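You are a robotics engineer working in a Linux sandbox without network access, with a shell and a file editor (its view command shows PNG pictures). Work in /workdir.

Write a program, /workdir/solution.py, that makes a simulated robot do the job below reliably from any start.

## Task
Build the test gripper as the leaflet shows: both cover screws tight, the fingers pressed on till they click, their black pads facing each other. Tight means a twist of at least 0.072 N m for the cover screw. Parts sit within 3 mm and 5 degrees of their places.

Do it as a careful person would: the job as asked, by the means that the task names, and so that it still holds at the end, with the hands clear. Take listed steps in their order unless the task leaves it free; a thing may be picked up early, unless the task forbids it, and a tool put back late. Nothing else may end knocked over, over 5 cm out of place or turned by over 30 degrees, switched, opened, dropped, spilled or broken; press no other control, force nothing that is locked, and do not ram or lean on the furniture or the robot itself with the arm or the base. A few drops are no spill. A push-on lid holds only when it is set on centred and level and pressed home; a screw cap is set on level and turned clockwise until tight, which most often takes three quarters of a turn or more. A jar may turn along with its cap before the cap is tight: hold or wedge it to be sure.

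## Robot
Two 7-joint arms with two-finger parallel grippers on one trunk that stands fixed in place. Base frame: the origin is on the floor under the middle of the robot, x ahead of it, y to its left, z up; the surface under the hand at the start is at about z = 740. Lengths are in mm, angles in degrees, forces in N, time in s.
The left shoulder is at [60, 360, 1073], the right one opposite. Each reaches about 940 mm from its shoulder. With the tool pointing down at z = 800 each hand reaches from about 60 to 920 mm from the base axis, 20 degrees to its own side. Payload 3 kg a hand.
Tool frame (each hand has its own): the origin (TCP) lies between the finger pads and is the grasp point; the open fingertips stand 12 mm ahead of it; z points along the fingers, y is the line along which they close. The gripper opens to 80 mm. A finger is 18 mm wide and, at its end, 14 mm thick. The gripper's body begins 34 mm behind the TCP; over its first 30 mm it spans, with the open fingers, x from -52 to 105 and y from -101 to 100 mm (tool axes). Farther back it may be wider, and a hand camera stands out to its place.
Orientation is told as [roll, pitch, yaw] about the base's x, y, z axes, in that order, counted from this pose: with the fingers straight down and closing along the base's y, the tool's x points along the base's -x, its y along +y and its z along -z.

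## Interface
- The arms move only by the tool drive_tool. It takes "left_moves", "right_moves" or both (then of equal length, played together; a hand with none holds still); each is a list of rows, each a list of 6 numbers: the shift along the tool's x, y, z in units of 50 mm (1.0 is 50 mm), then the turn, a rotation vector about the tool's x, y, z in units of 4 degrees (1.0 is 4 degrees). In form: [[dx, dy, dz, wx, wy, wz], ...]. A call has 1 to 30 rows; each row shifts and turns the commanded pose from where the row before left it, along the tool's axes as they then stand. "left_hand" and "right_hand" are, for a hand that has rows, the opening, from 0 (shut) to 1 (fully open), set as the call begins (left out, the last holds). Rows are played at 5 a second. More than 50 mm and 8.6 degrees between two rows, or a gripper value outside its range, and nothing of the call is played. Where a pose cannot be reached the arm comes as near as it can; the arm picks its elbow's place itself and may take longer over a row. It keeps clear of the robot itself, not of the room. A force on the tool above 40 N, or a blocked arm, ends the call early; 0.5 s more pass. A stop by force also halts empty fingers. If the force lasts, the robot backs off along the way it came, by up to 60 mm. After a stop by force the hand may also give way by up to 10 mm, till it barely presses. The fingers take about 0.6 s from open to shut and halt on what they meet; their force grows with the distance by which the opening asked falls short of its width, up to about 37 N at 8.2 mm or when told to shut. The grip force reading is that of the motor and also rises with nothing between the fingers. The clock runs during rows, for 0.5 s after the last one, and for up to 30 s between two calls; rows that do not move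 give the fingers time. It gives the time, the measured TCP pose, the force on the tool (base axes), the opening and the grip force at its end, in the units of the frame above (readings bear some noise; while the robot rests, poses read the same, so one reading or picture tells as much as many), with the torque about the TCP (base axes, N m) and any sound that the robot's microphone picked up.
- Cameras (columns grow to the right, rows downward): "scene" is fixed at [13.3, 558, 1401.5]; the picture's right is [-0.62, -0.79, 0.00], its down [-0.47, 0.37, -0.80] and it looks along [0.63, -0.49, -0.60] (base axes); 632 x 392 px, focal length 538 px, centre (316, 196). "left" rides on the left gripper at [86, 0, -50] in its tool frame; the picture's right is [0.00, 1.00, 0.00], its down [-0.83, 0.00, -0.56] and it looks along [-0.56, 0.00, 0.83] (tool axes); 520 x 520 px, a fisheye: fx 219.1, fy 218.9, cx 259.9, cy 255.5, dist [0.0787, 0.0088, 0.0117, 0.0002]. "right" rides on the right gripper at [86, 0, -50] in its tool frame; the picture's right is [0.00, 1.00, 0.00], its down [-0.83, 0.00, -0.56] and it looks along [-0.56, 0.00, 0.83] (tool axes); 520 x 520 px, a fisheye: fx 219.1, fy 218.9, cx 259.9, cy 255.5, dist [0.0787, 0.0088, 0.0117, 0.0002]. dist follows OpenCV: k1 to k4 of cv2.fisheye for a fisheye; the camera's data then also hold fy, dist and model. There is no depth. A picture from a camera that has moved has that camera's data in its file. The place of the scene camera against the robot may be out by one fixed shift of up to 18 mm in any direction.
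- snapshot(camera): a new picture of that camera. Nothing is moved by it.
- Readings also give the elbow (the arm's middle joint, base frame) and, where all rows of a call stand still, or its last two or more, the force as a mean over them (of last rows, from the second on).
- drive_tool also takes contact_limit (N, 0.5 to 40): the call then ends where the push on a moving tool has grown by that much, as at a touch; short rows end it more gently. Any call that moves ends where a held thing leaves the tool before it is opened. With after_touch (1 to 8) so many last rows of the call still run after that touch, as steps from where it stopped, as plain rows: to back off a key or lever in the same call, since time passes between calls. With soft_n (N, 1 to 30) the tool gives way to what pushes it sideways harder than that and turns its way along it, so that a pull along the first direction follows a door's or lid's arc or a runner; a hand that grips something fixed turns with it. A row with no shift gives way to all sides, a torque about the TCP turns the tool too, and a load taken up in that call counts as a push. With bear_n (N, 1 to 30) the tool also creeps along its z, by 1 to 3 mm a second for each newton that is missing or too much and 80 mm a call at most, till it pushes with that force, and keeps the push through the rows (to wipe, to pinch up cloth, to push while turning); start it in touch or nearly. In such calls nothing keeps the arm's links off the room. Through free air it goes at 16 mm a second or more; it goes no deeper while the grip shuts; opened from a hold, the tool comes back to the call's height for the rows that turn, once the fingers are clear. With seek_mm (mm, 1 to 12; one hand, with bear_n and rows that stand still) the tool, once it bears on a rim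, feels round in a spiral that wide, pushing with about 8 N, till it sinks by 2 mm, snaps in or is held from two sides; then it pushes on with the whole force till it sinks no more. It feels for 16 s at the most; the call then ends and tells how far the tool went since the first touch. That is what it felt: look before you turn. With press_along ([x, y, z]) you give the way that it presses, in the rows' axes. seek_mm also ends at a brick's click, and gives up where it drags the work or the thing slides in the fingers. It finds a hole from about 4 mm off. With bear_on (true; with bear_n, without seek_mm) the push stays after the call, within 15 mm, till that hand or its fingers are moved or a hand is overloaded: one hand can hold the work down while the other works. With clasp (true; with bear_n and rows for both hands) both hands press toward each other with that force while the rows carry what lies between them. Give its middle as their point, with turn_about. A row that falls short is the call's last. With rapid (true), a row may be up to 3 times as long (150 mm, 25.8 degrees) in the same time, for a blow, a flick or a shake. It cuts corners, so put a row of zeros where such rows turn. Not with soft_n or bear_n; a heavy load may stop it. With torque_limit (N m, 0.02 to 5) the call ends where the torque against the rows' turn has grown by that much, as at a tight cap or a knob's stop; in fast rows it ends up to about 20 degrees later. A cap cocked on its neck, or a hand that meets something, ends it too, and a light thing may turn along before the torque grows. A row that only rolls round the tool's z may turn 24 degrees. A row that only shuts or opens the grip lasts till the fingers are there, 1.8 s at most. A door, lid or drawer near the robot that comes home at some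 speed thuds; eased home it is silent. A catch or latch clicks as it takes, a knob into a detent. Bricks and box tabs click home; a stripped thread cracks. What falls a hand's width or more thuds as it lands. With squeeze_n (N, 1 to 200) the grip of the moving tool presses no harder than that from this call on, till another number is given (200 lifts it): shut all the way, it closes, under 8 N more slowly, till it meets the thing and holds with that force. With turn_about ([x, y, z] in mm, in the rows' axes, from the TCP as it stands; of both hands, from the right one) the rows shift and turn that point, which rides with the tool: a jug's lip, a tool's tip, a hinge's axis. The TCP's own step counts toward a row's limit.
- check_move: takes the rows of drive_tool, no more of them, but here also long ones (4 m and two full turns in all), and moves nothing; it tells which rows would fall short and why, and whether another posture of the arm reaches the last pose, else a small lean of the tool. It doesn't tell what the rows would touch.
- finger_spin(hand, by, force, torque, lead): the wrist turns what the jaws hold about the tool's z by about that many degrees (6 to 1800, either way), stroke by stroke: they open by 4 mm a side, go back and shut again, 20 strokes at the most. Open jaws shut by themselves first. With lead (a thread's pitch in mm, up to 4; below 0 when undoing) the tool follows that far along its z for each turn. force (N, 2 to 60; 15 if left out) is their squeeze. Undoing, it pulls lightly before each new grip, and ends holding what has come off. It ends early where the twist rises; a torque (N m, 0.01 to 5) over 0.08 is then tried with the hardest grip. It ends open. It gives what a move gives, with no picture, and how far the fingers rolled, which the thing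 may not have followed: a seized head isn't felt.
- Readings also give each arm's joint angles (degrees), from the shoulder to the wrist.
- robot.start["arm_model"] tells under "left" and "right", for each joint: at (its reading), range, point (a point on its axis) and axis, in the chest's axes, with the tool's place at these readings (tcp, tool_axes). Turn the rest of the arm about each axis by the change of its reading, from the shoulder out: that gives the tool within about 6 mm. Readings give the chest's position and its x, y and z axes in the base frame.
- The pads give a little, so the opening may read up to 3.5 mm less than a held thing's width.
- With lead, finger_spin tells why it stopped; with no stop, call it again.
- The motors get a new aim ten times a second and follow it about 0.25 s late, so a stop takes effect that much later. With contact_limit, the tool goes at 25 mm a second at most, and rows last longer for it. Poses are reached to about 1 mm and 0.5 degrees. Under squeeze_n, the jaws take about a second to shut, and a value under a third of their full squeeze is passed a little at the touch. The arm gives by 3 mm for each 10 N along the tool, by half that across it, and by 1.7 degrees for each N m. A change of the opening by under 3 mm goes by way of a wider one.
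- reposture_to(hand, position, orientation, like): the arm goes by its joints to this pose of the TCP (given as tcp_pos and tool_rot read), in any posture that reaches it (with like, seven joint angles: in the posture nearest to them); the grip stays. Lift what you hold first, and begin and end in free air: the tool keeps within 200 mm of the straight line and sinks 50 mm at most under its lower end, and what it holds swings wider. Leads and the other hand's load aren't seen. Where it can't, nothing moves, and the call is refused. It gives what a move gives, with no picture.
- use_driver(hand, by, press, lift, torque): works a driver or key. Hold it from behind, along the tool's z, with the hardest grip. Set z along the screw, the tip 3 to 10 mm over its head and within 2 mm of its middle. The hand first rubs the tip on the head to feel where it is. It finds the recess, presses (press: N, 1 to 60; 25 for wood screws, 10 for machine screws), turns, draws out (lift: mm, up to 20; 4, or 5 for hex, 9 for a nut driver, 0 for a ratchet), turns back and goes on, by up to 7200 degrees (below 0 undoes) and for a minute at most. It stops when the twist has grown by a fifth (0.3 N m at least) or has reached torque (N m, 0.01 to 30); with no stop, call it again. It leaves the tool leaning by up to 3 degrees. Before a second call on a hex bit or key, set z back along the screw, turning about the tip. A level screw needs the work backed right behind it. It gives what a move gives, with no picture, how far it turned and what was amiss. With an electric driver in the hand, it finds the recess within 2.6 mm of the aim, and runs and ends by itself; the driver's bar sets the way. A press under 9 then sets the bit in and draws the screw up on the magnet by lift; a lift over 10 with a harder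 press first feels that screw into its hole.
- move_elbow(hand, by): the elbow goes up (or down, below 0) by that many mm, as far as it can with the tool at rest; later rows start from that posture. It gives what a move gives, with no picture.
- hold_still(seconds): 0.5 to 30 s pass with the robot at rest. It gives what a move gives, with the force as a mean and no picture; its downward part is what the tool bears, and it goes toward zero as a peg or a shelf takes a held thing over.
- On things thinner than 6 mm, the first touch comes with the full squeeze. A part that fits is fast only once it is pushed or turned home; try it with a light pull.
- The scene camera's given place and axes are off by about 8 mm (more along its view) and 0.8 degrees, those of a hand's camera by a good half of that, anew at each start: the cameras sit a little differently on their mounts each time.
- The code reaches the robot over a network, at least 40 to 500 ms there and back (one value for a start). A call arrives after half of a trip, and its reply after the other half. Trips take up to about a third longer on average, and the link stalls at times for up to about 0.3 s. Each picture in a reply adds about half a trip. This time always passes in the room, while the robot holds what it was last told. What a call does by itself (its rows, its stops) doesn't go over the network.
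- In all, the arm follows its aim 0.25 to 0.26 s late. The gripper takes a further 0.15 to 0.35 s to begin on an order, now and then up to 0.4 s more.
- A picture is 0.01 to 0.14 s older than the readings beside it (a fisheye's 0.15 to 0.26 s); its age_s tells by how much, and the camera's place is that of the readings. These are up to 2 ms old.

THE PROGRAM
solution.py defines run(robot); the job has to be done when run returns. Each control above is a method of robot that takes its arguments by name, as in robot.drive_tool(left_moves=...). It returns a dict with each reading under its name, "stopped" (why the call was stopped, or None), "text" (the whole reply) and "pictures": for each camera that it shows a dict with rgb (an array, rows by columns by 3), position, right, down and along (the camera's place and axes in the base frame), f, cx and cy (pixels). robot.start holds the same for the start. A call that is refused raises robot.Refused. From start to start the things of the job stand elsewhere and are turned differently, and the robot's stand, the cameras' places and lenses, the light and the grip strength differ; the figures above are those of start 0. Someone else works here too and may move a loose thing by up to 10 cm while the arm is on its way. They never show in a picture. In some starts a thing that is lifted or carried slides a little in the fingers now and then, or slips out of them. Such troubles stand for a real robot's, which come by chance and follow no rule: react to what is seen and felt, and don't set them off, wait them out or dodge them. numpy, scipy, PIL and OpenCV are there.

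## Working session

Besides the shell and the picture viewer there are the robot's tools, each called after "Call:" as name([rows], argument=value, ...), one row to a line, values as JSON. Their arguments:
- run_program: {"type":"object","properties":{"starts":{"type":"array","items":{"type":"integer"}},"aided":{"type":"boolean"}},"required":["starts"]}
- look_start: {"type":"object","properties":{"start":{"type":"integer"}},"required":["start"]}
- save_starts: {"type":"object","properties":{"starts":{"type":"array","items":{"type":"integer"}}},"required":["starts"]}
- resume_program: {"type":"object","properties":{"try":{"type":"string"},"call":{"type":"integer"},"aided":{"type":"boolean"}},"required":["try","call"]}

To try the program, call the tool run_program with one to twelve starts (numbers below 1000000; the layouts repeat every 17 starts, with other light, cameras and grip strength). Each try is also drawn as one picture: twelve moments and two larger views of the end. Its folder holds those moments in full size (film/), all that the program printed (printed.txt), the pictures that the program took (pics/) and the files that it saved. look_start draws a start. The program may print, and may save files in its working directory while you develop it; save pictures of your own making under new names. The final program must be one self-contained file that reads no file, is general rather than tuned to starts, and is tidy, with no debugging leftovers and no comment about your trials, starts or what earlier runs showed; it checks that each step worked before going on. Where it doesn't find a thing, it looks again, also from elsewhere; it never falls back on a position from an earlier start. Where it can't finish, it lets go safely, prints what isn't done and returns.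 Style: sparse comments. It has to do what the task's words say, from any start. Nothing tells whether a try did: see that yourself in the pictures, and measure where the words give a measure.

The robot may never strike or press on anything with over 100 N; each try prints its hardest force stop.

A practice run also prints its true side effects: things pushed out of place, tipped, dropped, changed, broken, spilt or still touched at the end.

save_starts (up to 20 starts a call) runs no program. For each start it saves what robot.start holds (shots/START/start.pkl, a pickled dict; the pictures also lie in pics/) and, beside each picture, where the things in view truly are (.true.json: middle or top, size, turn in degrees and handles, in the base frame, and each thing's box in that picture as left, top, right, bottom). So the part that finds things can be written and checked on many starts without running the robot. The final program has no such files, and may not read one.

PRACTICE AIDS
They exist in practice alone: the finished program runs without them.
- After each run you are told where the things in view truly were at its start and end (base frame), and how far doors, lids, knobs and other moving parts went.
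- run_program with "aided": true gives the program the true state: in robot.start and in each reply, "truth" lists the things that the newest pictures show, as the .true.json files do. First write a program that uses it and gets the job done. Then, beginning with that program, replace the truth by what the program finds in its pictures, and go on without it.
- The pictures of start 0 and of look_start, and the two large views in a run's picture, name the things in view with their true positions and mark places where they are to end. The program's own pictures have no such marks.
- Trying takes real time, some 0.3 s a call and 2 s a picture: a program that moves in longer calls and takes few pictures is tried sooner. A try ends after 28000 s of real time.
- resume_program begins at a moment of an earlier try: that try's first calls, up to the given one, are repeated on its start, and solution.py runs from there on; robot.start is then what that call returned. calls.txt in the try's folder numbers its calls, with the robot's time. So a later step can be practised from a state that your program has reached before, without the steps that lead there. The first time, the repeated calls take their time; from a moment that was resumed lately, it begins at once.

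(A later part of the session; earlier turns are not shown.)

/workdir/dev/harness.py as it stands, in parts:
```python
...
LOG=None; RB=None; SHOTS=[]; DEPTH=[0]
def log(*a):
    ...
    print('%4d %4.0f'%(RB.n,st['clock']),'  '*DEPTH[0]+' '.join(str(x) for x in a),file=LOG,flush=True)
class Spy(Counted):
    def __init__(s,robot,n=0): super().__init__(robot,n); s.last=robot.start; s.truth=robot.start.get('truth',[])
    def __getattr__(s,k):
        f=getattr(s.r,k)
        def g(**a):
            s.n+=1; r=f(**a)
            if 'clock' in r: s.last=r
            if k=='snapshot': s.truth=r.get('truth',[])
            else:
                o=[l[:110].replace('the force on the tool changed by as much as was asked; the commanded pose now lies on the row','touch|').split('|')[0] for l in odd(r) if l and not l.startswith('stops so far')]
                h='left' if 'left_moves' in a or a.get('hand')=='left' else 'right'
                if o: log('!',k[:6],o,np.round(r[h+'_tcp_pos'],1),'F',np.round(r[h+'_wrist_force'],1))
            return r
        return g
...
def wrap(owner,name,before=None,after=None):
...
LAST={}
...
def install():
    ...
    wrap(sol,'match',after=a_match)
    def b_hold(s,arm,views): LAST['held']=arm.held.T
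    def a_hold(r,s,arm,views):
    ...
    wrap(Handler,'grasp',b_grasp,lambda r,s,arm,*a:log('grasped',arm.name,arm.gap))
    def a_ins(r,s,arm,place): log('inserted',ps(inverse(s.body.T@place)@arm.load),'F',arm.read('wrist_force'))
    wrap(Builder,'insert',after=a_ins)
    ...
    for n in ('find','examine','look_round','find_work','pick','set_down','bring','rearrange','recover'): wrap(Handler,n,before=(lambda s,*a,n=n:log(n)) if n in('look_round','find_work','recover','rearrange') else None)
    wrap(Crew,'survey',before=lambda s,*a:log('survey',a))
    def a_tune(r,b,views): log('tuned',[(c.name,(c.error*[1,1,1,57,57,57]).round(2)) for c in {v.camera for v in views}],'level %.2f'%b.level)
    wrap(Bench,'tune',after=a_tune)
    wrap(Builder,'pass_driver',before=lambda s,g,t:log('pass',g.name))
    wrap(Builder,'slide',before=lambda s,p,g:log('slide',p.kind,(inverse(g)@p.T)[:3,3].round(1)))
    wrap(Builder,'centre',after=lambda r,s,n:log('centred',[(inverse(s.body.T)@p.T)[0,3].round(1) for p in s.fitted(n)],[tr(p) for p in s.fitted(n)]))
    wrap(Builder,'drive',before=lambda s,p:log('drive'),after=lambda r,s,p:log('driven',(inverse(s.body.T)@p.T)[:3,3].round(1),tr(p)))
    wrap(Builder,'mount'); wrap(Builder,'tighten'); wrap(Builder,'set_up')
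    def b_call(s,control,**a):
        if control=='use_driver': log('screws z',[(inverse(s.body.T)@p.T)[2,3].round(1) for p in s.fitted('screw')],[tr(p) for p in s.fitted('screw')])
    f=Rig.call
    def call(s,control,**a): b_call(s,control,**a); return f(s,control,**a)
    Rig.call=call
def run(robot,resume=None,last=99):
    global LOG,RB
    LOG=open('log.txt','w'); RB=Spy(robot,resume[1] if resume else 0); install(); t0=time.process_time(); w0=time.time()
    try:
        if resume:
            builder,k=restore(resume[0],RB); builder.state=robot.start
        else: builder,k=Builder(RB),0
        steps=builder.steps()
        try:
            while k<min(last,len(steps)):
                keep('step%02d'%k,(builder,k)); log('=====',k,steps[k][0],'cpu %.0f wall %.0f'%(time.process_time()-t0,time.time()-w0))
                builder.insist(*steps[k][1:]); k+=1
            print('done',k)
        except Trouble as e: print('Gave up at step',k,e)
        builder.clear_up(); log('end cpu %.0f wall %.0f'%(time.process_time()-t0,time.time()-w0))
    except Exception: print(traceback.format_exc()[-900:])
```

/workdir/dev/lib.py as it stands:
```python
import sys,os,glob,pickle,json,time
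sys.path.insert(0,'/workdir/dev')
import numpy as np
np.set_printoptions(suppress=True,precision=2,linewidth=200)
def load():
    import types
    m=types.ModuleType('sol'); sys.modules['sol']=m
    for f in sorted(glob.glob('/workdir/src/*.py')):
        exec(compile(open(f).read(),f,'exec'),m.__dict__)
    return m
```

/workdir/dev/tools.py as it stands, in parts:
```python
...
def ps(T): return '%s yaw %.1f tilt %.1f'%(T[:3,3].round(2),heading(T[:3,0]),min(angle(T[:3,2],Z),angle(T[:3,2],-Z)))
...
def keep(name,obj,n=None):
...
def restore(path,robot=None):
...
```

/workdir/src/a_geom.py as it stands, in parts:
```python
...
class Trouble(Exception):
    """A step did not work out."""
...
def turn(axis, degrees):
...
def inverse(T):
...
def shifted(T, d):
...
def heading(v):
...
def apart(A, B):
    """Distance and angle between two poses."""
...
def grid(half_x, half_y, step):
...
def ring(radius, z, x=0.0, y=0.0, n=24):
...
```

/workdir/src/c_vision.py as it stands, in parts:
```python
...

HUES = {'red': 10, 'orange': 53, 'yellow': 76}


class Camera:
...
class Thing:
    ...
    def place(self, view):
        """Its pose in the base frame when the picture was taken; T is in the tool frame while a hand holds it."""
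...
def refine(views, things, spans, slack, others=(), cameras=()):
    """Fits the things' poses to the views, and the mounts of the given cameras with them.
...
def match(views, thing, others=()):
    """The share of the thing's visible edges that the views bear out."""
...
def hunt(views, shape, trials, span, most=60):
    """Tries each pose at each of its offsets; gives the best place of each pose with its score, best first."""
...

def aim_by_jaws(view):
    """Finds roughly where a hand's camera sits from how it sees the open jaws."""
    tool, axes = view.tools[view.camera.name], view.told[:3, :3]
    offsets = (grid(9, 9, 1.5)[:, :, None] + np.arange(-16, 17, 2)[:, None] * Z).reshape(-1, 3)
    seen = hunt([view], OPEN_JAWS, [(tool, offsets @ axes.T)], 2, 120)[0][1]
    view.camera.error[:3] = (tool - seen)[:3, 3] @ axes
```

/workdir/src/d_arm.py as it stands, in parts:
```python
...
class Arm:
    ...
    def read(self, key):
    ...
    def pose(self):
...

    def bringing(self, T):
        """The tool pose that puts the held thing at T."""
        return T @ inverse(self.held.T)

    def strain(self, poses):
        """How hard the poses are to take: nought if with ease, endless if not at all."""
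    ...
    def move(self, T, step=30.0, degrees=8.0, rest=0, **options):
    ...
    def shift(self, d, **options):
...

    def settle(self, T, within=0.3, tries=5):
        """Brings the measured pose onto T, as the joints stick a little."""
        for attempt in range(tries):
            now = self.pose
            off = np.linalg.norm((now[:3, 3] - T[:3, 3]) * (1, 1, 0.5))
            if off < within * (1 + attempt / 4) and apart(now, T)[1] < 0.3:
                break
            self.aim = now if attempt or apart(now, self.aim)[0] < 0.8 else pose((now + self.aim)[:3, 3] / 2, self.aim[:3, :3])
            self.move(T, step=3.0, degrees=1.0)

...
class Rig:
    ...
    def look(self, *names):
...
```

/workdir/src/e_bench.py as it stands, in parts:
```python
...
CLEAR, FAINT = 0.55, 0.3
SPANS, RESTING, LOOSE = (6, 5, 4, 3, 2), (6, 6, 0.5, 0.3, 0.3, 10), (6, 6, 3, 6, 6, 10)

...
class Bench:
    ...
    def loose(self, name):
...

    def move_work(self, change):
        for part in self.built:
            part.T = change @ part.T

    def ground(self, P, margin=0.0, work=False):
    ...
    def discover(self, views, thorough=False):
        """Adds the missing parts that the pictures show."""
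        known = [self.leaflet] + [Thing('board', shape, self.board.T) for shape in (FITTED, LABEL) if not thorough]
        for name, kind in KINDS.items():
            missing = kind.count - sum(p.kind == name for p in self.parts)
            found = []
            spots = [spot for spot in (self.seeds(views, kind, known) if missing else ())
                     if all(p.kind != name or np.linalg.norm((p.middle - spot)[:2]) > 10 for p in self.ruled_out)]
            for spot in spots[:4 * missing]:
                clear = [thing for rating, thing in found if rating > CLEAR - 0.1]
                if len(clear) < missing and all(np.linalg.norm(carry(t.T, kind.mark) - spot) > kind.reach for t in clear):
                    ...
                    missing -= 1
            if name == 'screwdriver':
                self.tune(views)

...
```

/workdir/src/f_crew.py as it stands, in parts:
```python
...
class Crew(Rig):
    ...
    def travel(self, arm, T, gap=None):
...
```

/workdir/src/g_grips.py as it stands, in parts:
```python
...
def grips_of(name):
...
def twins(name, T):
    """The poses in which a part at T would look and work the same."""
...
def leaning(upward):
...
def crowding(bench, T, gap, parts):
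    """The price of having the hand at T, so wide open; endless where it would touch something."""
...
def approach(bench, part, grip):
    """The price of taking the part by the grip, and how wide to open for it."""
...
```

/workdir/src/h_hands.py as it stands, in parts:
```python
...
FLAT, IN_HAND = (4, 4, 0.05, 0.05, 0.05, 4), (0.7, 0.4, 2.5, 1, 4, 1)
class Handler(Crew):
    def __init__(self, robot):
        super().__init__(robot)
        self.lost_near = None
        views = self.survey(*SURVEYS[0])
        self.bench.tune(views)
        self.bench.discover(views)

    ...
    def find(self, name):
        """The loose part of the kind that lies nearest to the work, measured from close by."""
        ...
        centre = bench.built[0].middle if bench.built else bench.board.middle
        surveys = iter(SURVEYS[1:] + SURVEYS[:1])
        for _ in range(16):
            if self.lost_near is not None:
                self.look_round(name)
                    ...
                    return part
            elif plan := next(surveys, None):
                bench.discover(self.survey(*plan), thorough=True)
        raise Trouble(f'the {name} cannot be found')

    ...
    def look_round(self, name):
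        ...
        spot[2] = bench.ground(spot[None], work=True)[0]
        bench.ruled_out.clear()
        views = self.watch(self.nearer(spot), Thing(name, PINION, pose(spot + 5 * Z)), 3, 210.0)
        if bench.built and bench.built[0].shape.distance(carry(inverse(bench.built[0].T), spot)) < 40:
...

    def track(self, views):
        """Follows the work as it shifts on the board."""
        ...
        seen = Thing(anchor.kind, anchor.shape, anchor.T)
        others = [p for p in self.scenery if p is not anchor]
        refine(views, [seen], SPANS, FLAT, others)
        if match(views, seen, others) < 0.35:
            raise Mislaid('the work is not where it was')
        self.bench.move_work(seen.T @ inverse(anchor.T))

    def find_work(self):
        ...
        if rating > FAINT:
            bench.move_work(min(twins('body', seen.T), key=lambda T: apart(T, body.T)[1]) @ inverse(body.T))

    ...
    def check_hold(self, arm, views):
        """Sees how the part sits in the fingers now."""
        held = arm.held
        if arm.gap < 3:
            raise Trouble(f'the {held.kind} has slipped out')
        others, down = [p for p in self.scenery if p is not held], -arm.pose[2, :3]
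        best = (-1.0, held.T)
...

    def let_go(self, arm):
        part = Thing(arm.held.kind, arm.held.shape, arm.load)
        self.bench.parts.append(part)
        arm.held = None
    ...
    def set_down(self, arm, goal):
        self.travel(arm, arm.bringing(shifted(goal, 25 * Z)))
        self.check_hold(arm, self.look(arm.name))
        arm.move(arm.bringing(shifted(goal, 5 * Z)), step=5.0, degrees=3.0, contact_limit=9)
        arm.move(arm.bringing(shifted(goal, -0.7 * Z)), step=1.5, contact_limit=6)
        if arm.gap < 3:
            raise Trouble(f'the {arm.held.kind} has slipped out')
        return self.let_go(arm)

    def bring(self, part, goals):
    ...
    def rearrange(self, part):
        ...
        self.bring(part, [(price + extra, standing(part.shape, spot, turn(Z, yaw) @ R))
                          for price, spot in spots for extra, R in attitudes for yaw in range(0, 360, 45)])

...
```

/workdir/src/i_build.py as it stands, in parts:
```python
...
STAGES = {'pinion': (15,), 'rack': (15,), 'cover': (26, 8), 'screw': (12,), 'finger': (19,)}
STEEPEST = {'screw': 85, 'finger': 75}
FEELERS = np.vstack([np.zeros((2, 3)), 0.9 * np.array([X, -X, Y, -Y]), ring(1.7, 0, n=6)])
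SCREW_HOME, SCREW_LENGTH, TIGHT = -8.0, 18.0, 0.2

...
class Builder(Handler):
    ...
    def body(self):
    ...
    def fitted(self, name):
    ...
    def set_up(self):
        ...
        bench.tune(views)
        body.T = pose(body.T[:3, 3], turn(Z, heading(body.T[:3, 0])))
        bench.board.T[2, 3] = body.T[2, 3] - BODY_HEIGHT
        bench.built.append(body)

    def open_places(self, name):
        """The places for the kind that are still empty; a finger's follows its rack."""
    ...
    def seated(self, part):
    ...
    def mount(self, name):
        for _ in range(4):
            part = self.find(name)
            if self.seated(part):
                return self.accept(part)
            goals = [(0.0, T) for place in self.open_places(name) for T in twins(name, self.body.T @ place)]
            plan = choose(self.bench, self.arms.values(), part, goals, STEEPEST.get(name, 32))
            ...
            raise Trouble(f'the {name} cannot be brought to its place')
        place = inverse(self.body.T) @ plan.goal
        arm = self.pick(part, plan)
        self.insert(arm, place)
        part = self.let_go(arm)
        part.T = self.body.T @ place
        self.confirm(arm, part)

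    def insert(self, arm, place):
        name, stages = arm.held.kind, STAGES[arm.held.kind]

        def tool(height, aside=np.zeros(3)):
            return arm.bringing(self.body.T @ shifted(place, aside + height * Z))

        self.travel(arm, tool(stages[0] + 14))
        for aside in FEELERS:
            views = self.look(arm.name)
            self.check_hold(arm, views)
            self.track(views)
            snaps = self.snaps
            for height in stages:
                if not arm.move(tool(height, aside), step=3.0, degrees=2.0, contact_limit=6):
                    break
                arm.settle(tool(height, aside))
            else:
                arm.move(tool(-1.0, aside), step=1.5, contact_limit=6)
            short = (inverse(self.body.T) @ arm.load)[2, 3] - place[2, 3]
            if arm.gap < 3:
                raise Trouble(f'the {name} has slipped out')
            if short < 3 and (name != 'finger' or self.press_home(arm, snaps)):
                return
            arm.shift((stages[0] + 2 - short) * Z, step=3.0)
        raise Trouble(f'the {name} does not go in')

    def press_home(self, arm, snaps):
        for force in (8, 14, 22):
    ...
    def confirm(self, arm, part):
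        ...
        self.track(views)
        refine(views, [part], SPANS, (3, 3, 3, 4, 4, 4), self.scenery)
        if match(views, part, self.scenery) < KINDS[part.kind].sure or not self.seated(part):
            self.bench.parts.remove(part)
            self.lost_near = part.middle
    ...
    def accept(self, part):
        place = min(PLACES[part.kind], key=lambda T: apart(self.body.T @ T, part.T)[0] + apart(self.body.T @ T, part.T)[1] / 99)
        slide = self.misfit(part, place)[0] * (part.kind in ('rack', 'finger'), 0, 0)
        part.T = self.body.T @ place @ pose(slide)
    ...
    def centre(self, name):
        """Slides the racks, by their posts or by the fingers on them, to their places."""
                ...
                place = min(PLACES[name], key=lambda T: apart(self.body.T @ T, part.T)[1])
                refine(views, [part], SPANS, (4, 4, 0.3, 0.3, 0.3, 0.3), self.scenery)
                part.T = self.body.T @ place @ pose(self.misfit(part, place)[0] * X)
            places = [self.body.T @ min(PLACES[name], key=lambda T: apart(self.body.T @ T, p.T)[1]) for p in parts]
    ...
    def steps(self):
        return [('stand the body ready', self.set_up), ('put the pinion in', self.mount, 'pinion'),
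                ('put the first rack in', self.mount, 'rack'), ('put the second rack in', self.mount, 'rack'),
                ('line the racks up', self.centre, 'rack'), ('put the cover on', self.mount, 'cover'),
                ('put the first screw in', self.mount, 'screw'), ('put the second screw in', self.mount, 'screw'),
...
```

```bash
cd /workdir
python - <<'E'
import re
def sub(f,a,b):
    s=open(f).read(); assert s.count(a)==1,(f,a,s.count(a)); open(f,'w').write(s.replace(a,b))
sub('src/e_bench.py','''    def move_work(self, change):
        for part in self.built:
            part.T = change @ part.T
''','''    def move_work(self, T):
        """Takes the work to stand, level, with its body at T."""
        body, *rest = self.built
        T = pose((*T[:2, 3], self.level + BODY_HEIGHT), turn(Z, heading(T[:3, 0])))
        for part in rest:
            part.T = T @ inverse(body.T) @ part.T
        body.T = T
''')
sub('src/e_bench.py',"            if name == 'screwdriver':\n","            if name == 'screwdriver' and not self.built:\n")
sub('src/h_hands.py',"self.bench.move_work(seen.T @ inverse(anchor.T))","self.bench.move_work(seen.T @ inverse(anchor.T) @ built[0].T)")
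sub('src/h_hands.py',"key=lambda T: apart(T, body.T)[1]) @ inverse(body.T))","key=lambda T: apart(T, body.T)[1]))")
sub('src/i_build.py','''        body.T = pose(body.T[:3, 3], turn(Z, heading(body.T[:3, 0])))
        bench.board.T[2, 3] = body.T[2, 3] - BODY_HEIGHT
        bench.built.append(body)
''','''        bench.board.T[2, 3] = body.T[2, 3] - BODY_HEIGHT
        bench.built.append(body)
        bench.move_work(body.T)
''')
sub('src/h_hands.py','''        self.check_hold(arm, self.look(arm.name))
        arm.move(arm.bringing(shifted(goal, 5 * Z)), step=5.0, degrees=3.0, contact_limit=9)
        arm.move(arm.bringing(shifted(goal, -0.7 * Z)), step=1.5, contact_limit=6)
        if arm.gap < 3:
            raise Trouble(f'the {arm.held.kind} has slipped out')
        return self.let_go(arm)
''','''        if arm.move(arm.bringing(shifted(goal, 5 * Z)), step=5.0, contact_limit=9):
            arm.move(arm.bringing(shifted(goal, -0.7 * Z)), step=1.5, contact_limit=6)
        return self.let_go(arm, goal)
''')
sub('src/h_hands.py','''    def let_go(self, arm):
        part = Thing(arm.held.kind, arm.held.shape, arm.load)
''','''    def let_go(self, arm, T):
        arm.check_grip()
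        part = Thing(arm.held.kind, arm.held.shape, T)
''')
sub('src/h_hands.py','''        if arm.gap < 3:
            raise Trouble(f'the {held.kind} has slipped out')
        others, down''','''        arm.check_grip()
        others, down''')
sub('src/d_arm.py','''    def bringing(self, T):''','''    def check_grip(self):
        if self.gap < 3:
            raise Trouble(f'the {self.held.kind} has slipped out')

    def bringing(self, T):''')
sub('src/d_arm.py','''    def settle(self''','''    def feel(self, reach, force):
        """Presses down and feels round for a hole."""
        self.rig.call('drive_tool', **{f'{self.name}_moves': [[0.0] * 6] * 3}, bear_n=force, seek_mm=reach,
                      press_along=(-self.aim[2, :3]).tolist())
        self.aim = self.pose

    def settle(self''')
s=open('src/i_build.py').read()
a=s.index("        self.insert(arm, place)\n"); b=s.index("    def press_home")
s=s[:a]+'''        self.insert(arm, place)
        self.confirm(arm, self.let_go(arm, self.body.T @ place))

    def insert(self, arm, place):
        name, stages = arm.held.kind, STAGES[arm.held.kind]

        def tool(height):
            return arm.bringing(self.body.T @ shifted(place, height * Z))

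        def short():
            arm.check_grip()
            return (inverse(self.body.T) @ arm.load)[2, 3] - place[2, 3]

        self.travel(arm, tool(stages[0] + 14))
        for _ in range(3):
            self.track(self.look(arm.name))
            snaps = self.snaps
            for height in stages:
                if not arm.move(tool(height), step=3.0, degrees=2.0, contact_limit=6):
                    break
                arm.settle(tool(height))
            else:
                arm.move(tool(-1.0), step=1.5, contact_limit=6)
            if short() > 2.5:
                arm.feel(4, 8)
            if short() < NEARLY_IN[name] and (name != 'finger' or self.press_home(arm, snaps)):
                return
            arm.shift((stages[0] + 6 - short()) * Z, step=3.0)
        raise Trouble(f'the {name} does not go in')

'''+s[b:]
s=s.replace("FEELERS = np.vstack([np.zeros((2, 3)), 0.9 * np.array([X, -X, Y, -Y]), ring(1.7, 0, n=6)])\n","NEARLY_IN = {'pinion': 6, 'rack': 8, 'cover': 2.5, 'screw': 4, 'finger': 11}\n")
open('src/i_build.py','w').write(s)
sub('dev/harness.py',"    def a_ins(","    def b_feel(a,*r): LAST['feel']=a.pose\n    wrap(Arm,'feel',b_feel,lambda r,a,*k:log('felt',(a.pose-LAST['feel'])[:3,3].round(1),a.read('wrist_force')))\n    def a_ins(")
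sub('dev/harness.py',"            print('done',k)","            keep('step%02d'%k,(builder,k)); print('done',k)")
sub('dev/harness.py',"o=[l[:110].replace('the force on the tool changed by as much as was asked; the commanded pose now lies on the row','touch|').split('|')[0] for l","o=[l.replace('the force on the tool changed by as much as was asked;','touch|').split('|')[0].replace('stopped in ','')[:230] for l")
E
cat > solution.py <<'E'
import sys; sys.path.insert(0,'/workdir/dev')
import harness
from harness import *
f=Builder.insert; rng=np.random.default_rng()
def insert(s,arm,place):
    a=rng.uniform(0,6.28); d=1.8*np.array([np.cos(a),np.sin(a),0]); log('forced error',d.round(1))
    arm.held.T=shifted(arm.held.T,-arm.pose[:3,:3].T@d); f(s,arm,place)
Builder.insert=insert
def run(robot): harness.run(robot,last=8)
E
grep -n "" dev/lib.py | head -30
```

```text
1:import sys,os,glob,pickle,json,time
2:sys.path.insert(0,'/workdir/dev')
3:import numpy as np
4:np.set_printoptions(suppress=True,precision=2,linewidth=200)
5:def load():
6:    import types
7:    m=types.ModuleType('sol'); sys.modules['sol']=m
8:    for f in sorted(glob.glob('/workdir/src/*.py')):
9:        exec(compile(open(f).read(),f,'exec'),m.__dict__)
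10:    return m
```

Call:
run_program(starts=[3,7], aided=true)

```text
start 3: the program ran to its end; ended at 1201 s after 731 calls; force stops 0; side effects: none; picture: runs/025_start3/film.png
truly, at the start (base frame, mm): gripper body middle [581.0, -82.0, 776.0], turned -179.0 degrees; pinion middle [417.0, -7.0, 755.0], turned 103.0 degrees; red cover middle [627.0, -304.0, 761.0], turned -90.0 degrees; jaw rack middle [674.0, 124.0, 767.0], turned 103.0 degrees; jaw rack middle [743.0, -36.0, 757.0], turned 72.0 degrees; gripper finger middle [380.0, 81.0, 783.0], turned 12.0 degrees; cover screw middle [384.0, -16.0, 759.0], turned 46.0 degrees; gripper finger middle [438.0, 194.0, 783.0], turned -129.0 degrees; cover screw middle [413.0, -87.0, 759.0], turned -17.0 degrees; kit screwdriver middle [457.0, -274.0, 765.0], turned -90.0 degrees; gripper kit board middle [531.0, -104.0, 749.0], turned -90.0 degrees
truly, at the end (base frame, mm): gripper body middle [559.0, -1.0, 776.0], turned -179.0 degrees; red cover middle [559.0, -1.0, 799.0], turned 1.0 degrees; jaw rack middle [574.0, -1.0, 801.0], turned -179.0 degrees; jaw rack middle [543.0, -1.0, 801.0], turned 0.0 degrees; gripper finger middle [380.0, 81.0, 783.0], turned 12.0 degrees; cover screw middle [616.0, 0.0, 802.0], turned 30.0 degrees; gripper finger middle [438.0, 194.0, 783.0], turned -129.0 degrees; cover screw middle [502.0, -2.0, 802.0], turned 114.0 degrees; kit screwdriver middle [457.0, -274.0, 765.0], turned -90.0 degrees
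the left arm did not get there: stopped in row 7 (left hand): the held thing left the tool; the commanded pose is now the measured one; trying again
the screw cannot be brought to its place; trying again
the screw cannot be brought to its place; trying again
done 8

start 7: the program ran to its end; ended at 3576 s after 1410 calls; force stops 0; side effects: none; picture: runs/025_start7/film.png
truly, at the start (base frame, mm): gripper body middle [471.0, -71.0, 776.0], turned 6.0 degrees; pinion middle [608.0, 41.0, 755.0], turned 25.0 degrees; red cover middle [590.0, -280.0, 761.0], turned -90.0 degrees; jaw rack middle [392.0, 44.0, 767.0], turned 116.0 degrees; jaw rack middle [499.0, 257.0, 757.0], turned -22.0 degrees; gripper finger middle [582.0, 210.0, 783.0], turned -12.0 degrees; cover screw middle [371.0, -139.0, 759.0], turned -132.0 degrees; gripper finger middle [672.0, 150.0, 773.0], turned 172.0 degrees; cover screw middle [606.0, -119.0, 759.0], turned 145.0 degrees; kit screwdriver middle [420.0, -250.0, 765.0], turned -90.0 degrees; gripper kit board middle [495.0, -80.0, 749.0], turned -90.0 degrees; leaflet middle [850.0, -81.0, 873.0], turned -88.0 degrees
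truly, at the end (base frame, mm): gripper body middle [494.0, -54.0, 776.0], turned 3.0 degrees; pinion middle [495.0, -55.0, 789.0], turned 29.0 degrees; red cover middle [590.0, -280.0, 761.0], turned -90.0 degrees; jaw rack middle [502.0, -54.0, 801.0], turned -177.0 degrees; jaw rack middle [479.0, -55.0, 801.0], turned 3.0 degrees; gripper finger middle [582.0, 210.0, 783.0], turned -12.0 degrees; cover screw middle [371.0, -139.0, 759.0], turned -132.0 degrees; gripper finger middle [672.0, 150.0, 773.0], turned 172.0 degrees; cover screw middle [606.0, -119.0, 759.0], turned 145.0 degrees; kit screwdriver middle [420.0, -250.0, 765.0], turned -90.0 degrees
the rack does not sit in its place; trying again
the rack cannot be found; trying again
the rack cannot be found; trying again
the rack cannot be found; trying again
the rack cannot be found; trying again
the rack cannot be found; trying again
the rack cannot be found; trying again
the rack cannot be found; trying again
Gave up at step 3 the rack cannot be found
```

```bash
cd /workdir; grep -v "track\|hover\|grasped" runs/025_start3/log.txt | cut -c1-260 | sed -n '8,90p'
```

```text
  74  122   tuned [('left', array([ 1.74, -3.65,  0.39, -0.06, -0.75,  0.01])), ('right', array([-0.81,  0.67, -6.99, -0.08,  0.28, -0.07]))] level 749.39
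  74  122 ===== 1 put the pinion in cpu 17 wall 103
  80  132       locate pinion 0.80 [416.74  -6.36 750.57] yaw -1.4 tilt 0.0 err [-0.3  0.6  1.1] true yaw 103 tilt 0
  80  132   plan pinion left price 3.9 grip 0 w21 open 37 lean 0>0 [558.85   0.54 784.16] yaw -44.9 tilt 0.0
  94  150     forced error [-0.8  1.6  0. ]
  96  153     ! drive_ ['row 7 (left hand): the held thing left the tool; the commanded pose is now the measured one'] [530.3   0.4 845.5] F [ 1.4  0.7 -1.7]
  96  153   TROUBLE in insert the left arm did not get there: stopped in row 7 (left hand): the held thing left the tool; the commanded pose is now the measured one
  96  153 recover
 100  160     look_round
 109  176       locate pinion 0.25 [527.41 -41.05 769.71] yaw -92.9 tilt 90.0 err [101.7 -31.6  14.7] true yaw 100 tilt 0
 109  176       discover 3 [('pinion', [426, -4, 755])] n 10
 115  196       locate pinion 0.89 [425.88  -3.96 750.47] yaw -0.8 tilt 0.0 err [-0.1  0.   1. ] true yaw 100 tilt 0
 115  196   plan pinion right price 4.0 grip 0 w21 open 37 lean 0>0 [559.02   0.7  784.16] yaw 90.1 tilt 0.0
 129  216     forced error [-0.7  1.7  0. ]
 139  230   inserted [ 0.61 -1.14 -0.18] yaw -0.3 tilt 0.1 F [ 4.2 -0.4  0.8]
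 148  244   seated True pinion [-0.4  0.2  0.3] 1.3 m 0.75 err [ 0.3 -0.2  1. ] true yaw -170 tilt 0
 148  244 ===== 2 put the first rack in cpu 31 wall 208
 155  258       locate rack 0.63 [678.38 104.58 749.6 ] yaw 102.8 tilt 0.0 err [ 0.1 -0.4 -0.4] true yaw 103 tilt 0
 155  258   plan rack left price 2.0 grip 0 w14 open 30 lean 0>0 [593.82   0.67 784.16] yaw -179.9 tilt 0.0
 165  273     forced error [1.6 0.7 0. ]
 176  288     ! drive_ ['row 6 (left hand): touch'] [593.7   2.2 824.9] F [ 0.5 -0.3  0.8]
 177  292       ! drive_ ['the left tool went since the first touch: [-1.6, -1.1, -11.7]', 'row 3 (left hand): it sank and bears again, or is held from two sides; the commanded pose is now the measured one'] [592.2   0.7 813.2] F [0.4 0.4 1.2]
 177  292     felt [ -1.5  -1.5 -11.7] [0.4 0.4 1.2]
 177  292   inserted [ 1.36  1.71 -0.55] yaw 0.0 tilt 0.2 F [0.4 0.4 1.2]
 185  305   seated True rack [ 1.5 -0.3 -0.2] 0.7 m 0.70 err [-0.4 -0.4 -0.1] true yaw -180 tilt 0
 185  305 ===== 3 put the second rack in cpu 33 wall 256
 191  315       locate rack 0.65 [737.03 -54.55 740.28] yaw 72.1 tilt 0.1 err [ 0.  -0.   0.3] true yaw 72 tilt 0
 191  315   plan rack right price 7.6 grip 0 w14 open 30 lean 0>0 [523.64   0.45 784.16] yaw 0.1 tilt 0.0
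 206  338     forced error [-1.  -1.5  0. ]
 217  353   inserted [-0.2  -0.1  -0.09] yaw 0.0 tilt 0.2 F [ 0.2 -0.9  2.3]
 225  366   seated True rack [-1.8  0.3 -0.2] 0.5 m 0.73 err [-0.3 -0.2 -0.1] true yaw 0 tilt 0
 225  366 ===== 4 line the racks up cpu 35 wall 314
 234  382   slide rack [1.5 0.  0. ]
 234  382     plan rack right price 3.3 grip 0 w14 open 30 lean 0>0 [593.93   0.7  784.16] yaw -179.9 tilt 0.0
 247  400   slide rack [-1.9  0.   0. ]
 247  400     plan rack right price 3.2 grip 0 w14 open 30 lean 0>0 [523.93   0.51 784.16] yaw 0.1 tilt 0.0
 267  430 centred [np.float64(35.1), np.float64(-35.8)] ['err [ 0.6 -0.2  0.2] true yaw -180 tilt 0', 'err [-0.3  0.7  0.2] true yaw 0 tilt 0']
 267  430 ===== 5 put the cover on cpu 36 wall 413
 273  441       locate cover 0.81 [ 627.1  -303.46  758.23] yaw 90.1 tilt 0.0 err [0.1 0.5 0.2] true yaw -90 tilt 0
 273  441   plan cover right price 3.4 grip 0 w54 open 70 lean 0>0 [558.95   0.75 796.16] yaw -179.9 tilt 0.0
 287  462     forced error [-1.5  1.   0. ]
 300  478     ! drive_ ['row 4 (right hand): touch'] [557.4  -0.6 814. ] F [ 0.7  0.8 -0.3]
 301  482       ! drive_ ['the right tool went since the first touch: [0.8, 1.1, -5.6]', 'row 3 (right hand): it sank and bears again, or is held from two sides; the commanded pose is now the measured one'] [558.3   0.3 808.5] F [-0.9 -0.4  0.2]
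 301  482     felt [ 0.9  0.9 -5.5] [-0.9 -0.4  0.2]
 301  482   inserted [-0.81 -1.14 -0.13] yaw -0.3 tilt 0.4 F [-0.9 -0.4  0.2]
 309  495   seated True cover [-0.  -0.  -0.2] 0.4 m 0.76 err [ 0.6  0.3 -0. ] true yaw 0 tilt 0
 309  495 ===== 6 put the first screw in cpu 38 wall 514
 320  512       locate screw 0.01 [419.37 -80.61 750.16] yaw -0.0 tilt 0.0 err [12.4 58.4  6.2] true yaw 0 tilt 80
 320  512       discover 3 [('screw', [407, -140, 754])] n 10
 332  531       locate screw 0.55 [383.31 -16.13 750.59] yaw 0.2 tilt 0.0 err [-0.7 -0.1  0.6] true yaw 46 tilt 0
 332  531   plan screw right price 2.9 grip 0 w9 open 25 lean 0>0 [615.65   0.68 793.16] yaw -14.7 tilt 0.0
 347  550     forced error [-1.  -1.5  0. ]
 358  565     ! drive_ ['row 9 (right hand): touch'] [614.1  -0.5 820.2] F [-0.5  1.3  0.2]
 359  570       ! drive_ ['the right tool went since the first touch: [0.3, 0.2, -3.3]', 'row 3 (right hand): it sank and bears again, or is held from two sides; the commanded pose is now the measured one'] [614.7  -0.5 817. ] F [ 0.2 -0.5  0.5]
 359  570     felt [ 0.6  0.  -3.2] [ 0.2 -0.5  0.5]
 359  570   inserted [ 0.87  0.28 -0.17] yaw -0.1 tilt 0.4 F [ 0.2 -0.5  0.5]
 367  583   seated True screw [-0.2  0.9 -0.2] 0.7 m 0.59 err [-0.1  0.2 -0.1] true yaw 29 tilt 0
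 367  583 ===== 7 put the second screw in cpu 42 wall 623
 378  599       locate screw 0.59 [ 407.73 -131.01  752.44] yaw 87.5 tilt 81.5 err [ 0.3 -0.9  0.8] true yaw 0 tilt 80
 378  599   plan screw None None
 378  599   rearrange
 378  599       plan screw left price 34.2 grip 0 w9 open 25 lean 1>1 [412.42 -74.24 752.53] yaw 87.5 tilt 81.5
 413  655       locate screw 0.60 [411.04 -74.05 752.07] yaw 93.6 tilt 81.5 err [-0.4  0.1  0.4] true yaw 7 tilt 80
 413  655   plan screw None None
 413  655   rearrange
 413  655       plan screw right price 34.9 grip 2 w9 open 25 lean 1>1 [411.47 -74.25 752.54] yaw 93.6 tilt 81.5
 446  704       locate screw 0.56 [412.45 -73.53 751.93] yaw 100.4 tilt 81.5 err [ 0.1 -0.3  0.3] true yaw 7 tilt 80
 446  704   plan screw None None
 446  704   rearrange
 446  704       plan screw left price 38.0 grip 4 w9 open 25 lean 1>1 [410.42 -74.38 752.53] yaw 100.4 tilt 81.5
 480  761       locate screw 0.58 [410.97 -74.02 752.41] yaw 96.7 tilt 81.5 err [0.  0.1 0.7] true yaw 5 tilt 80
 480  761   plan screw None None
 480  761   rearrange
 480  761       plan screw left price 34.1 grip 0 w9 open 25 lean 1>1 [410.98 -74.3  752.53] yaw 96.7 tilt 81.5
 500  797 TROUBLE in mount the screw cannot be brought to its place
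 500  797 recover
 518  829       locate screw 0.60 [410.56 -73.77 752.39] yaw 97.3 tilt 81.5 err [-0.3 -0.6  0.7] true yaw 5 tilt 80
 518  829   plan screw None None
 518  829   rearrange
 518  829       plan screw left price 34.1 grip 0 w9 open 25 lean 1>1 [410.89 -74.31 752.53] yaw 97.3 tilt 81.5
 554  890       locate screw 0.60 [410.71 -73.68 752.25] yaw 98.4 tilt 81.5 err [ 0.  -0.5  0.6] true yaw 6 tilt 80
 554  890   plan screw None None
 554  890   rearrange
```

```bash
cd /workdir; grep -v "hover\|grasped" runs/025_start7/log.txt | cut -c1-260 | sed -n '8,52p'
```

```text
  76  127   tuned [('left', array([-4.53, -3.67,  0.15,  0.29,  0.41, -0.72])), ('right', array([ 2.58,  2.22, -5.05, -0.23, -0.29,  0.29]))] level 749.68
  76  127 ===== 1 put the pinion in cpu 17 wall 106
  82  138       locate pinion 0.79 [607.87  41.28 750.39] yaw 1.5 tilt 0.0 err [-0.1  0.3  0.9] true yaw 25 tilt 0
  82  138   plan pinion left price 3.7 grip 0 w21 open 37 lean 0>0 [494.73 -59.1  784.17] yaw -0.2 tilt 0.0
  96  155     forced error [1.8 0.4 0. ]
 100  160     track 0.69 moved [-0.2 -0.4] 0.1 [494.54 -59.48 796.17] yaw -0.1 tilt 0.0
 107  168     ! drive_ ['row 6 (left hand): touch'] [496.3 -59.  809.3] F [-0.7  0.3 -0.2]
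 108  176       ! drive_ ['the left tool went since the first touch: [-1.6, -0.3, -0.1]', 'row 3 (left hand): it sank and bears again, or is held from two sides; the commanded pose is now the measured one'] [493.6 -59.6 798.5] F [-0.7  0.   0.8]
 108  176     felt [ -2.7  -0.6 -10.8] [-0.7  0.   0.8]
 108  176   inserted [-2.55 -0.83 -0.28] yaw -0.0 tilt 0.3 F [-0.7  0.   0.8]
 117  190   track 0.75 moved [-0.5  0.3] 0.1 [494.05 -59.18 796.17] yaw -0.2 tilt 0.0
 117  190   seated True pinion [-0.  -0.3  0.8] 1.8 m 0.69 err [ 0.  -0.3  1.5] true yaw 24 tilt 0
 117  190 ===== 2 put the first rack in cpu 19 wall 155
 123  200       locate rack 0.65 [399.84  26.05 749.62] yaw 115.6 tilt 0.0 err [-0.6 -0.4 -0.4] true yaw 116 tilt 0
 123  200   plan rack left price 1.9 grip 0 w14 open 30 lean 0>0 [529.05 -59.29 784.17] yaw 179.8 tilt 0.0
 137  217     forced error [0.4 1.8 0. ]
 141  222     track 0.72 moved [-0.2 -0.1] 0.1 [493.83 -59.27 796.17] yaw -0.3 tilt 0.0
 148  231     ! drive_ ['row 6 (left hand): touch'] [526.5 -58.7 823.4] F [-0.7 -0.4 -0.4]
 149  248       ! drive_ ['the left tool went since the first touch: [-6.8, 5.5, 0.0]'] [520.  -53.7 814.1] F [-2.3 -0.2 10.3]
 149  248     felt [-6.5  5.  -9.3] [-2.3 -0.2 10.3]
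 149  248   inserted [ 6.57 -4.65  0.37] yaw 1.2 tilt 0.0 F [-2.3 -0.2 10.3]
 157  262   track 0.35 moved [2.4 1. ] 0.7 [496.23 -58.28 796.17] yaw -1.0 tilt 0.0
 157  262 TROUBLE in mount the rack does not sit in its place
 157  262 recover
 164  277     look_round
 173  293       track 0.50 moved [-0.1  2.4] 1.7 [496.13 -55.93 796.17] yaw 0.7 tilt 0.0
 173  293       locate rack 0.38 [520.7  -53.33 794.96] yaw -179.8 tilt 0.2 err [ 0.2  0.6 11. ] true yaw -179 tilt 0
 173  293       discover 3 [('rack', [349, 112, 757])] n 10
 181  343       locate rack 0.30 [335.95 129.85 769.65] yaw -90.2 tilt 56.9 err [-148.9 -146.6    3.3] true yaw -22 tilt 0
 181  343       discover 2 [('rack', [369, 362, 769])] n 10
 187  360       locate rack 0.63 [480.97 264.26 740.07] yaw -22.7 tilt 0.2 err [ 0.  -0.3  0. ] true yaw -22 tilt 0
 187  360   plan rack left price 2.1 grip 0 w14 open 30 lean 0>0 [461.14 -56.38 784.17] yaw 0.7 tilt 0.0
 201  378     forced error [ 0.1 -1.8  0. ]
 205  384     track 0.76 moved [0.2 1. ] 1.7 [496.38 -54.94 796.17] yaw 2.5 tilt 0.0
 210  390     ! drive_ ['row 6 (left hand): touch'] [462.2 -56.7 825.6] F [ 0.5 -0.9 -0.4]
 211  398       ! drive_ ['the left tool went since the first touch: [-2.9, 0.6, 0.3]', 'row 3 (left hand): it sank and bears again, or is held from two sides; the commanded pose is now the measured one'] [459.  -56.2 814.7] F [0.  0.4 0.9]
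 211  398     felt [ -3.2   0.5 -10.9] [0.  0.4 0.9]
 211  398   inserted [-2.38  1.77  0.1 ] yaw 0.4 tilt 0.6 F [0.  0.4 0.9]
 219  411   track 0.71 moved [-1.7  0.4] 0.1 [494.69 -54.57 796.17] yaw 2.6 tilt 0.0
 219  411   seated True rack [-0.4 -0.1 -0.2] 0.6 m 0.73 err [-0.  -0.4 -0.2] true yaw 3 tilt 0
 219  411 ===== 3 put the second rack in cpu 64 wall 421
 225  422       locate rack 0.23 [379.37 371.22 740.06] yaw 177.6 tilt 0.1 err [-119.1  427.   -43.9] true yaw 3 tilt 0
 225  422       discover 2 [('rack', [429, -20, 775])] n 10
 232  451       locate rack 0.25 [430.01  -7.48 784.63] yaw 2.0 tilt 20.0 err [-35.1  44.9 -38.1] true yaw 3 tilt 0
 232  451       discover 2 [('rack', [545, -281, 770])] n 10
```

```bash
cd /workdir
cat > dev/ed.py <<'E'
def sub(f,a,b):
    f='/workdir/'+f; s=open(f).read(); assert s.count(a)==1,(f,a,s.count(a)); open(f,'w').write(s.replace(a,b))
def between(f,a,b,new):
    f='/workdir/'+f; s=open(f).read(); assert s.count(a)==1,(f,a,s.count(a)); i=s.index(a); j=s.index(b,i) if b else len(s); open(f,'w').write(s[:i]+new+s[j:])
E
cd dev; python - <<'E'
from ed import *
sub('dev/harness.py',"            if k=='snapshot': s.truth=r.get('truth',[])\n",
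"""            if s.last['clock']>LIMIT['clock'] or LIMIT['troubles']<0: raise Abort()
            if k=='snapshot':
                s.truth=r.get('truth',[])
                for t in s.truth:
                    if t['name'] in('cover screw','gripper finger','kit screwdriver','jaw rack','pinion'):
                        old=[o for o in s.seen if o['name']==t['name']]
                        if not any(np.abs(np.array(o['centre'])-t['centre']).max()<3 and abs(o['tilt']-t['tilt'])<8 for o in old):
                            s.seen.append(t)
                            if s.n>27 and t['centre'][2]<787: log('~ truth',t['name'],t['centre'],t['yaw'],t['tilt'])
""")
sub('dev/harness.py',"s.last=robot.start; s.truth","s.seen=[]; s.last=robot.start; s.truth")
sub('dev/harness.py',"class Spy(","LIMIT=dict(clock=1e9,troubles=99)\nclass Abort(Exception): pass\nclass Spy(")
sub('dev/harness.py',"def run(robot,resume=None,last=99):\n    global LOG,RB\n","def run(robot,resume=None,last=99,secs=1900,troubles=5):\n    global LOG,RB\n    LIMIT.update(clock=robot.start['clock']+secs,troubles=troubles)\n")
sub('dev/harness.py',"    wrap(Builder,'mount');","    wrap(Builder,'clear_up',before=lambda *a:LIMIT.update(troubles=LIMIT['troubles']-1))\n    wrap(Builder,'mount');")
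sub('dev/harness.py',"    except Exception: print(","    except Abort: print('ABORTED by watchdog'); log('aborted')\n    except Exception: print(")
E
cat > /tmp/t1.py <<'E'
import sys; sys.path.insert(0,'/workdir/dev')
from tools import *
b,k=restore('/workdir/runs/025_start3/step07.pkl')
bench=b.bench; part=bench.loose('screw')[0]; print(ps(part.T),part.T[:3,2])
goals=[(0.,T) for place in b.open_places('screw') for T in twins('screw',b.body.T@place)]
print(ps(goals[0][1]))
grips=grips_of('screw'); print(len(grips))
others=[p for p in bench.parts if p is not part]
ok=[]
for g in grips:
    T=part.T@g.T
    if leaning(T[2,2])>55 or leaning(g.T[2,2])>85: continue
    t,o=approach(bench,part,g)
    if t<np.inf: ok.append((g,t))
print(len(ok))
for g,t in ok:
    T=part.T@g.T
    cr=np.array([crowding(bench,G@g.T,17,others) for _,G in goals])
    s=''
    for a in b.arms.values():
        s+=' %s %.1f '%(a.name[0],a.strain([T,shifted(T,90*Z)]).max())+''.join('.' if c==np.inf else 'x' if st==np.inf else 'O' for c,st in zip(cr,a.strain([G@g.T for _,G in goals])))
    print('%2.0f>%2.0f'%(leaning(T[2,2]),leaning(g.T[2,2])),g.price,'%.1f'%t,s)
E
python /tmp/t1.py | head -60
```

```text
[ 407.63 -130.68  752.34] yaw 86.8 tilt 81.5 [-0.06 -0.99  0.15]
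[501.22   0.36 793.16] yaw 179.5 tilt 0.0
4320
14
21>60 4 3.3  l inf ........................ r 1.6 ........................
11>70 4 0.9  l inf ........................ r 1.9 ........................
 1>80 0 0.0  l inf ........................ r 1.6 ........................
 1>80 2 0.0  l inf ........................ r 1.5 ........................
 1>80 2 0.4  l inf ..OO.................... r 1.8 ..xx....................
 1>80 4 0.0  l inf ........................ r 1.5 ........................
 1>80 4 1.0  l inf ..OO.................... r 1.8 ..xx....................
 1>80 0 0.0  l 0.0 ........................ r inf ........................
 1>80 2 0.4  l 0.0 ........................ r inf ........................
 1>80 2 0.0  l 0.0 ........................ r inf ........................
 1>80 4 1.0  l 0.0 ........................ r inf ........................
 1>80 4 0.0  l 0.0 ........................ r inf ........................
11>70 4 0.9  l 0.0 ........................ r 1.9 ........................
21>60 4 3.7  l 0.0 ........................ r 1.6 ........................
```

```bash
cd /workdir; tail -22 runs/025_start3/log.txt | cut -c1-220; cd dev; python - <<'E'
from ed import *
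sub('src/c_vision.py','def aim_by_jaws(view):','''def follow(views, thing, slack, others, reach, arc=0):
    """Fits the thing anew, also where it has slid or turned a little; tells how well it fits."""
    others = [other for other in others if other is not thing]
    trials = [(thing.T @ pose(R=turn(Z, yaw)), grid(reach, reach, 1.5).reshape(-1, 3)) for yaw in range(-arc, arc + 1, 2)]
    fits = []
    for T in [thing.T] + [T for _, T in hunt(views, thing.shape, trials, 2)[:2]]:
        seen = Thing(thing.kind, thing.shape, T)
        refine(views, [seen], SPANS, slack, others)
        fits.append((match(views, seen, others) - 0.04 * len(fits), seen.T))
    rating, thing.T = max(fits, key=lambda fit: fit[0])
    return rating


def aim_by_jaws(view):''')
sub('src/c_vision.py',"HUES = {'red': 10, 'orange': 53, 'yellow': 76}\n","HUES = {'red': 10, 'orange': 53, 'yellow': 76}\nSPANS = (6, 5, 4, 3, 2)\n")
sub('src/e_bench.py',"SPANS, RESTING, LOOSE = (6, 5, 4, 3, 2), (6","RESTING, LOOSE = (6")
sub('src/h_hands.py','''        others = [p for p in self.scenery if p is not anchor]
        refine(views, [seen], SPANS, FLAT, others)
        if match(views, seen, others) < 0.35:
''','''        if follow(views, seen, FLAT, [p for p in self.scenery if p is not anchor], 15, 12) < 0.45:
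''')
sub('src/h_hands.py','''        surveys = iter(SURVEYS[1:] + SURVEYS[:1])
        for _ in range(16):
''','''        surveys, searched = iter(SURVEYS[1:] + SURVEYS[:1]), not bench.built
        for _ in range(16):
''')
sub('src/h_hands.py','''            elif plan := next(surveys, None):
''','''            elif not searched and self.has_lost:
                self.lost_near, searched = centre.copy(), True
            elif plan := next(surveys, None):
''')
sub('src/h_hands.py',"        self.lost_near = None\n        views","        self.lost_near, self.has_lost = None, False\n        views")
sub('src/h_hands.py',"        bench.ruled_out.clear()\n","        bench.ruled_out, self.has_lost = [], True\n")
sub('src/h_hands.py',"for price, spot in spots for extra, R in attitudes for yaw in range(0, 360, 45)])","for price, spot in spots for extra, R in attitudes for yaw in range(45, 360, 45)])")
sub('src/i_build.py','''        refine(views, [part], SPANS, (3, 3, 3, 4, 4, 4), self.scenery)
        if match(views, part, self.scenery) < KINDS[part.kind].sure or not self.seated(part):
''','''        rating = follow(views, part, (3, 3, 3, 4, 4, 4), self.scenery, 12 if part.kind in SLIDING else 0)
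        if rating < KINDS[part.kind].sure or not self.seated(part):
''')
sub('src/i_build.py',"(part.kind in ('rack', 'finger'), 0, 0)","(part.kind in SLIDING, 0, 0)")
sub('src/i_build.py',"STEEPEST = {","SLIDING = ('rack', 'finger')\nSTEEPEST = {")
sub('src/i_build.py',"                refine(views, [part], SPANS, (4, 4, 0.3, 0.3, 0.3, 0.3), self.scenery)\n","                follow(views, part, (4, 4, 0.3, 0.3, 0.3, 0.3), self.scenery, 12)\n")
sub('src/i_build.py',"        for _ in range(4):\n            part = self.find(name)\n","        drop = 4 * Z * (name == 'screw')\n        for _ in range(4):\n            part = self.find(name)\n")
sub('src/i_build.py',"goals = [(0.0, T) for place in self.open_places(name) for T in twins(name, self.body.T @ place)]","goals = [(0.0, shifted(T, drop)) for place in self.open_places(name) for T in twins(name, self.body.T @ place)]")
sub('src/i_build.py',"place = inverse(self.body.T) @ plan.goal\n","place = inverse(self.body.T) @ shifted(plan.goal, -drop)\n")
sub('src/i_build.py',"arm.feel(4, 8)","arm.feel(3, 8)")
sub('src/i_build.py',"""('put the first rack in', self.mount, 'rack'), ('put the second rack in', self.mount, 'rack'),
                ('line the racks up', self.centre, 'rack'), ('put the cover on', self.mount, 'cover'),""","""('put the first rack in', self.mount, 'rack'), ('line it up', self.centre, 'rack'),
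                ('put the second rack in', self.mount, 'rack'), ('line it up', self.centre, 'rack'),
                ('put the cover on', self.mount, 'cover'),""")
sub('dev/harness.py',"    def b_hold(","    def a_follow(r,views,t,*a): LAST['match']=(r,views,t,())\n    wrap(sol,'follow',after=a_follow)\n    def b_hold(")
E
sed -i 's/goals=\[(0.,T)/goals=[(0.,shifted(T,4*Z))/' /tmp/t1.py; python /tmp/t1.py
```

```text
 643 1047 TROUBLE in mount the screw cannot be brought to its place
 643 1047 recover
 662 1082       locate screw 0.59 [409.6  -74.07 752.47] yaw 95.8 tilt 81.5 err [-0.5 -0.9  0.8] true yaw 4 tilt 80
 662 1082   plan screw None None
 662 1082   rearrange
 662 1082       plan screw right price 33.4 grip 0 w9 open 25 lean 1>1 [417.66 -76.24 752.53] yaw 50.8 tilt 81.5
 673 1099         hover 0.47 [-0.5  0.3 -0. ] off [-0.2  0.1  0.3]
 674 1100         grasped right 8.2
 693 1128       locate screw 0.57 [418.72 -74.97 752.33] yaw 49.9 tilt 81.5 err [-0.   0.2  0.7] true yaw -43 tilt 80
 693 1128   plan screw left price 24.4 grip 2 w9 open 25 lean 1>80 [501.22   0.36 793.16] yaw -135.5 tilt 0.0
 705 1149     hover 0.56 [-0.2 -1.  -0. ] off [-0.2  0.2 -0.3]
 706 1151     grasped left 8.2
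 707 1152     forced error [-1.6  0.9  0. ]
 711 1162     track 0.84 moved [-0.6 -0.6] 0.2 [557.57  -0.66 796.16] yaw -0.3 tilt 0.0
 714 1166     ! drive_ ['row 5 (left hand): touch'] [496.   -7.1 825. ] F [ 0.8 -0.2  0.4]
 715 1174       ! drive_ ['the left tool went since the first touch: [0.8, 0.7, -11.9]', 'row 3 (left hand): it sank and bears again, or is held from two sides; the commanded pose is now the measured one'] [496.8  -6.5 8
 715 1174     felt [  0.8   0.6 -11.9] [-0.3 -0.5  0.6]
 715 1174   inserted [-0.38 -0.33 -2.45] yaw 0.4 tilt 0.6 F [-0.3 -0.5  0.6]
 724 1190   track 0.79 moved [ 1.6 -0.5] 0.8 [559.14  -1.18 796.16] yaw 0.5 tilt 0.0
 724 1190   seated True screw [ 1.4 -0.  -0.6] 0.9 m 0.53 err [-1.4  0.4 -0.4] true yaw 114 tilt 0
 724 1190 recover
 731 1201 end cpu 70 wall 1237
[ 407.63 -130.68  752.34] yaw 86.8 tilt 81.5 [-0.06 -0.99  0.15]
[501.22   0.36 797.16] yaw 179.5 tilt 0.0
4320
14
21>60 4 3.3  l inf ........................ r 1.6 ........................
11>70 4 0.9  l inf ........................ r 1.9 ........................
 1>80 0 0.0  l inf ..OO.................... r 1.6 ..xx....................
 1>80 2 0.0  l inf ........................ r 1.5 ........................
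 1>80 2 0.4  l inf ..OO.................... r 1.8 ..xx....................
 1>80 4 0.0  l inf ........................ r 1.5 ........................
 1>80 4 1.0  l inf ..OO.................... r 1.8 ..xx....................
 1>80 0 0.0  l 0.0 ........................ r inf ........................
 1>80 2 0.4  l 0.0 ........................ r inf ........................
 1>80 2 0.0  l 0.0 ........................ r inf ........................
 1>80 4 1.0  l 0.0 ........................ r inf ........................
 1>80 4 0.0  l 0.0 ........................ r inf ........................
11>70 4 0.9  l 0.0 ........................ r 1.9 ........................
21>60 4 3.7  l 0.0 ........................ r 1.6 ........................
```

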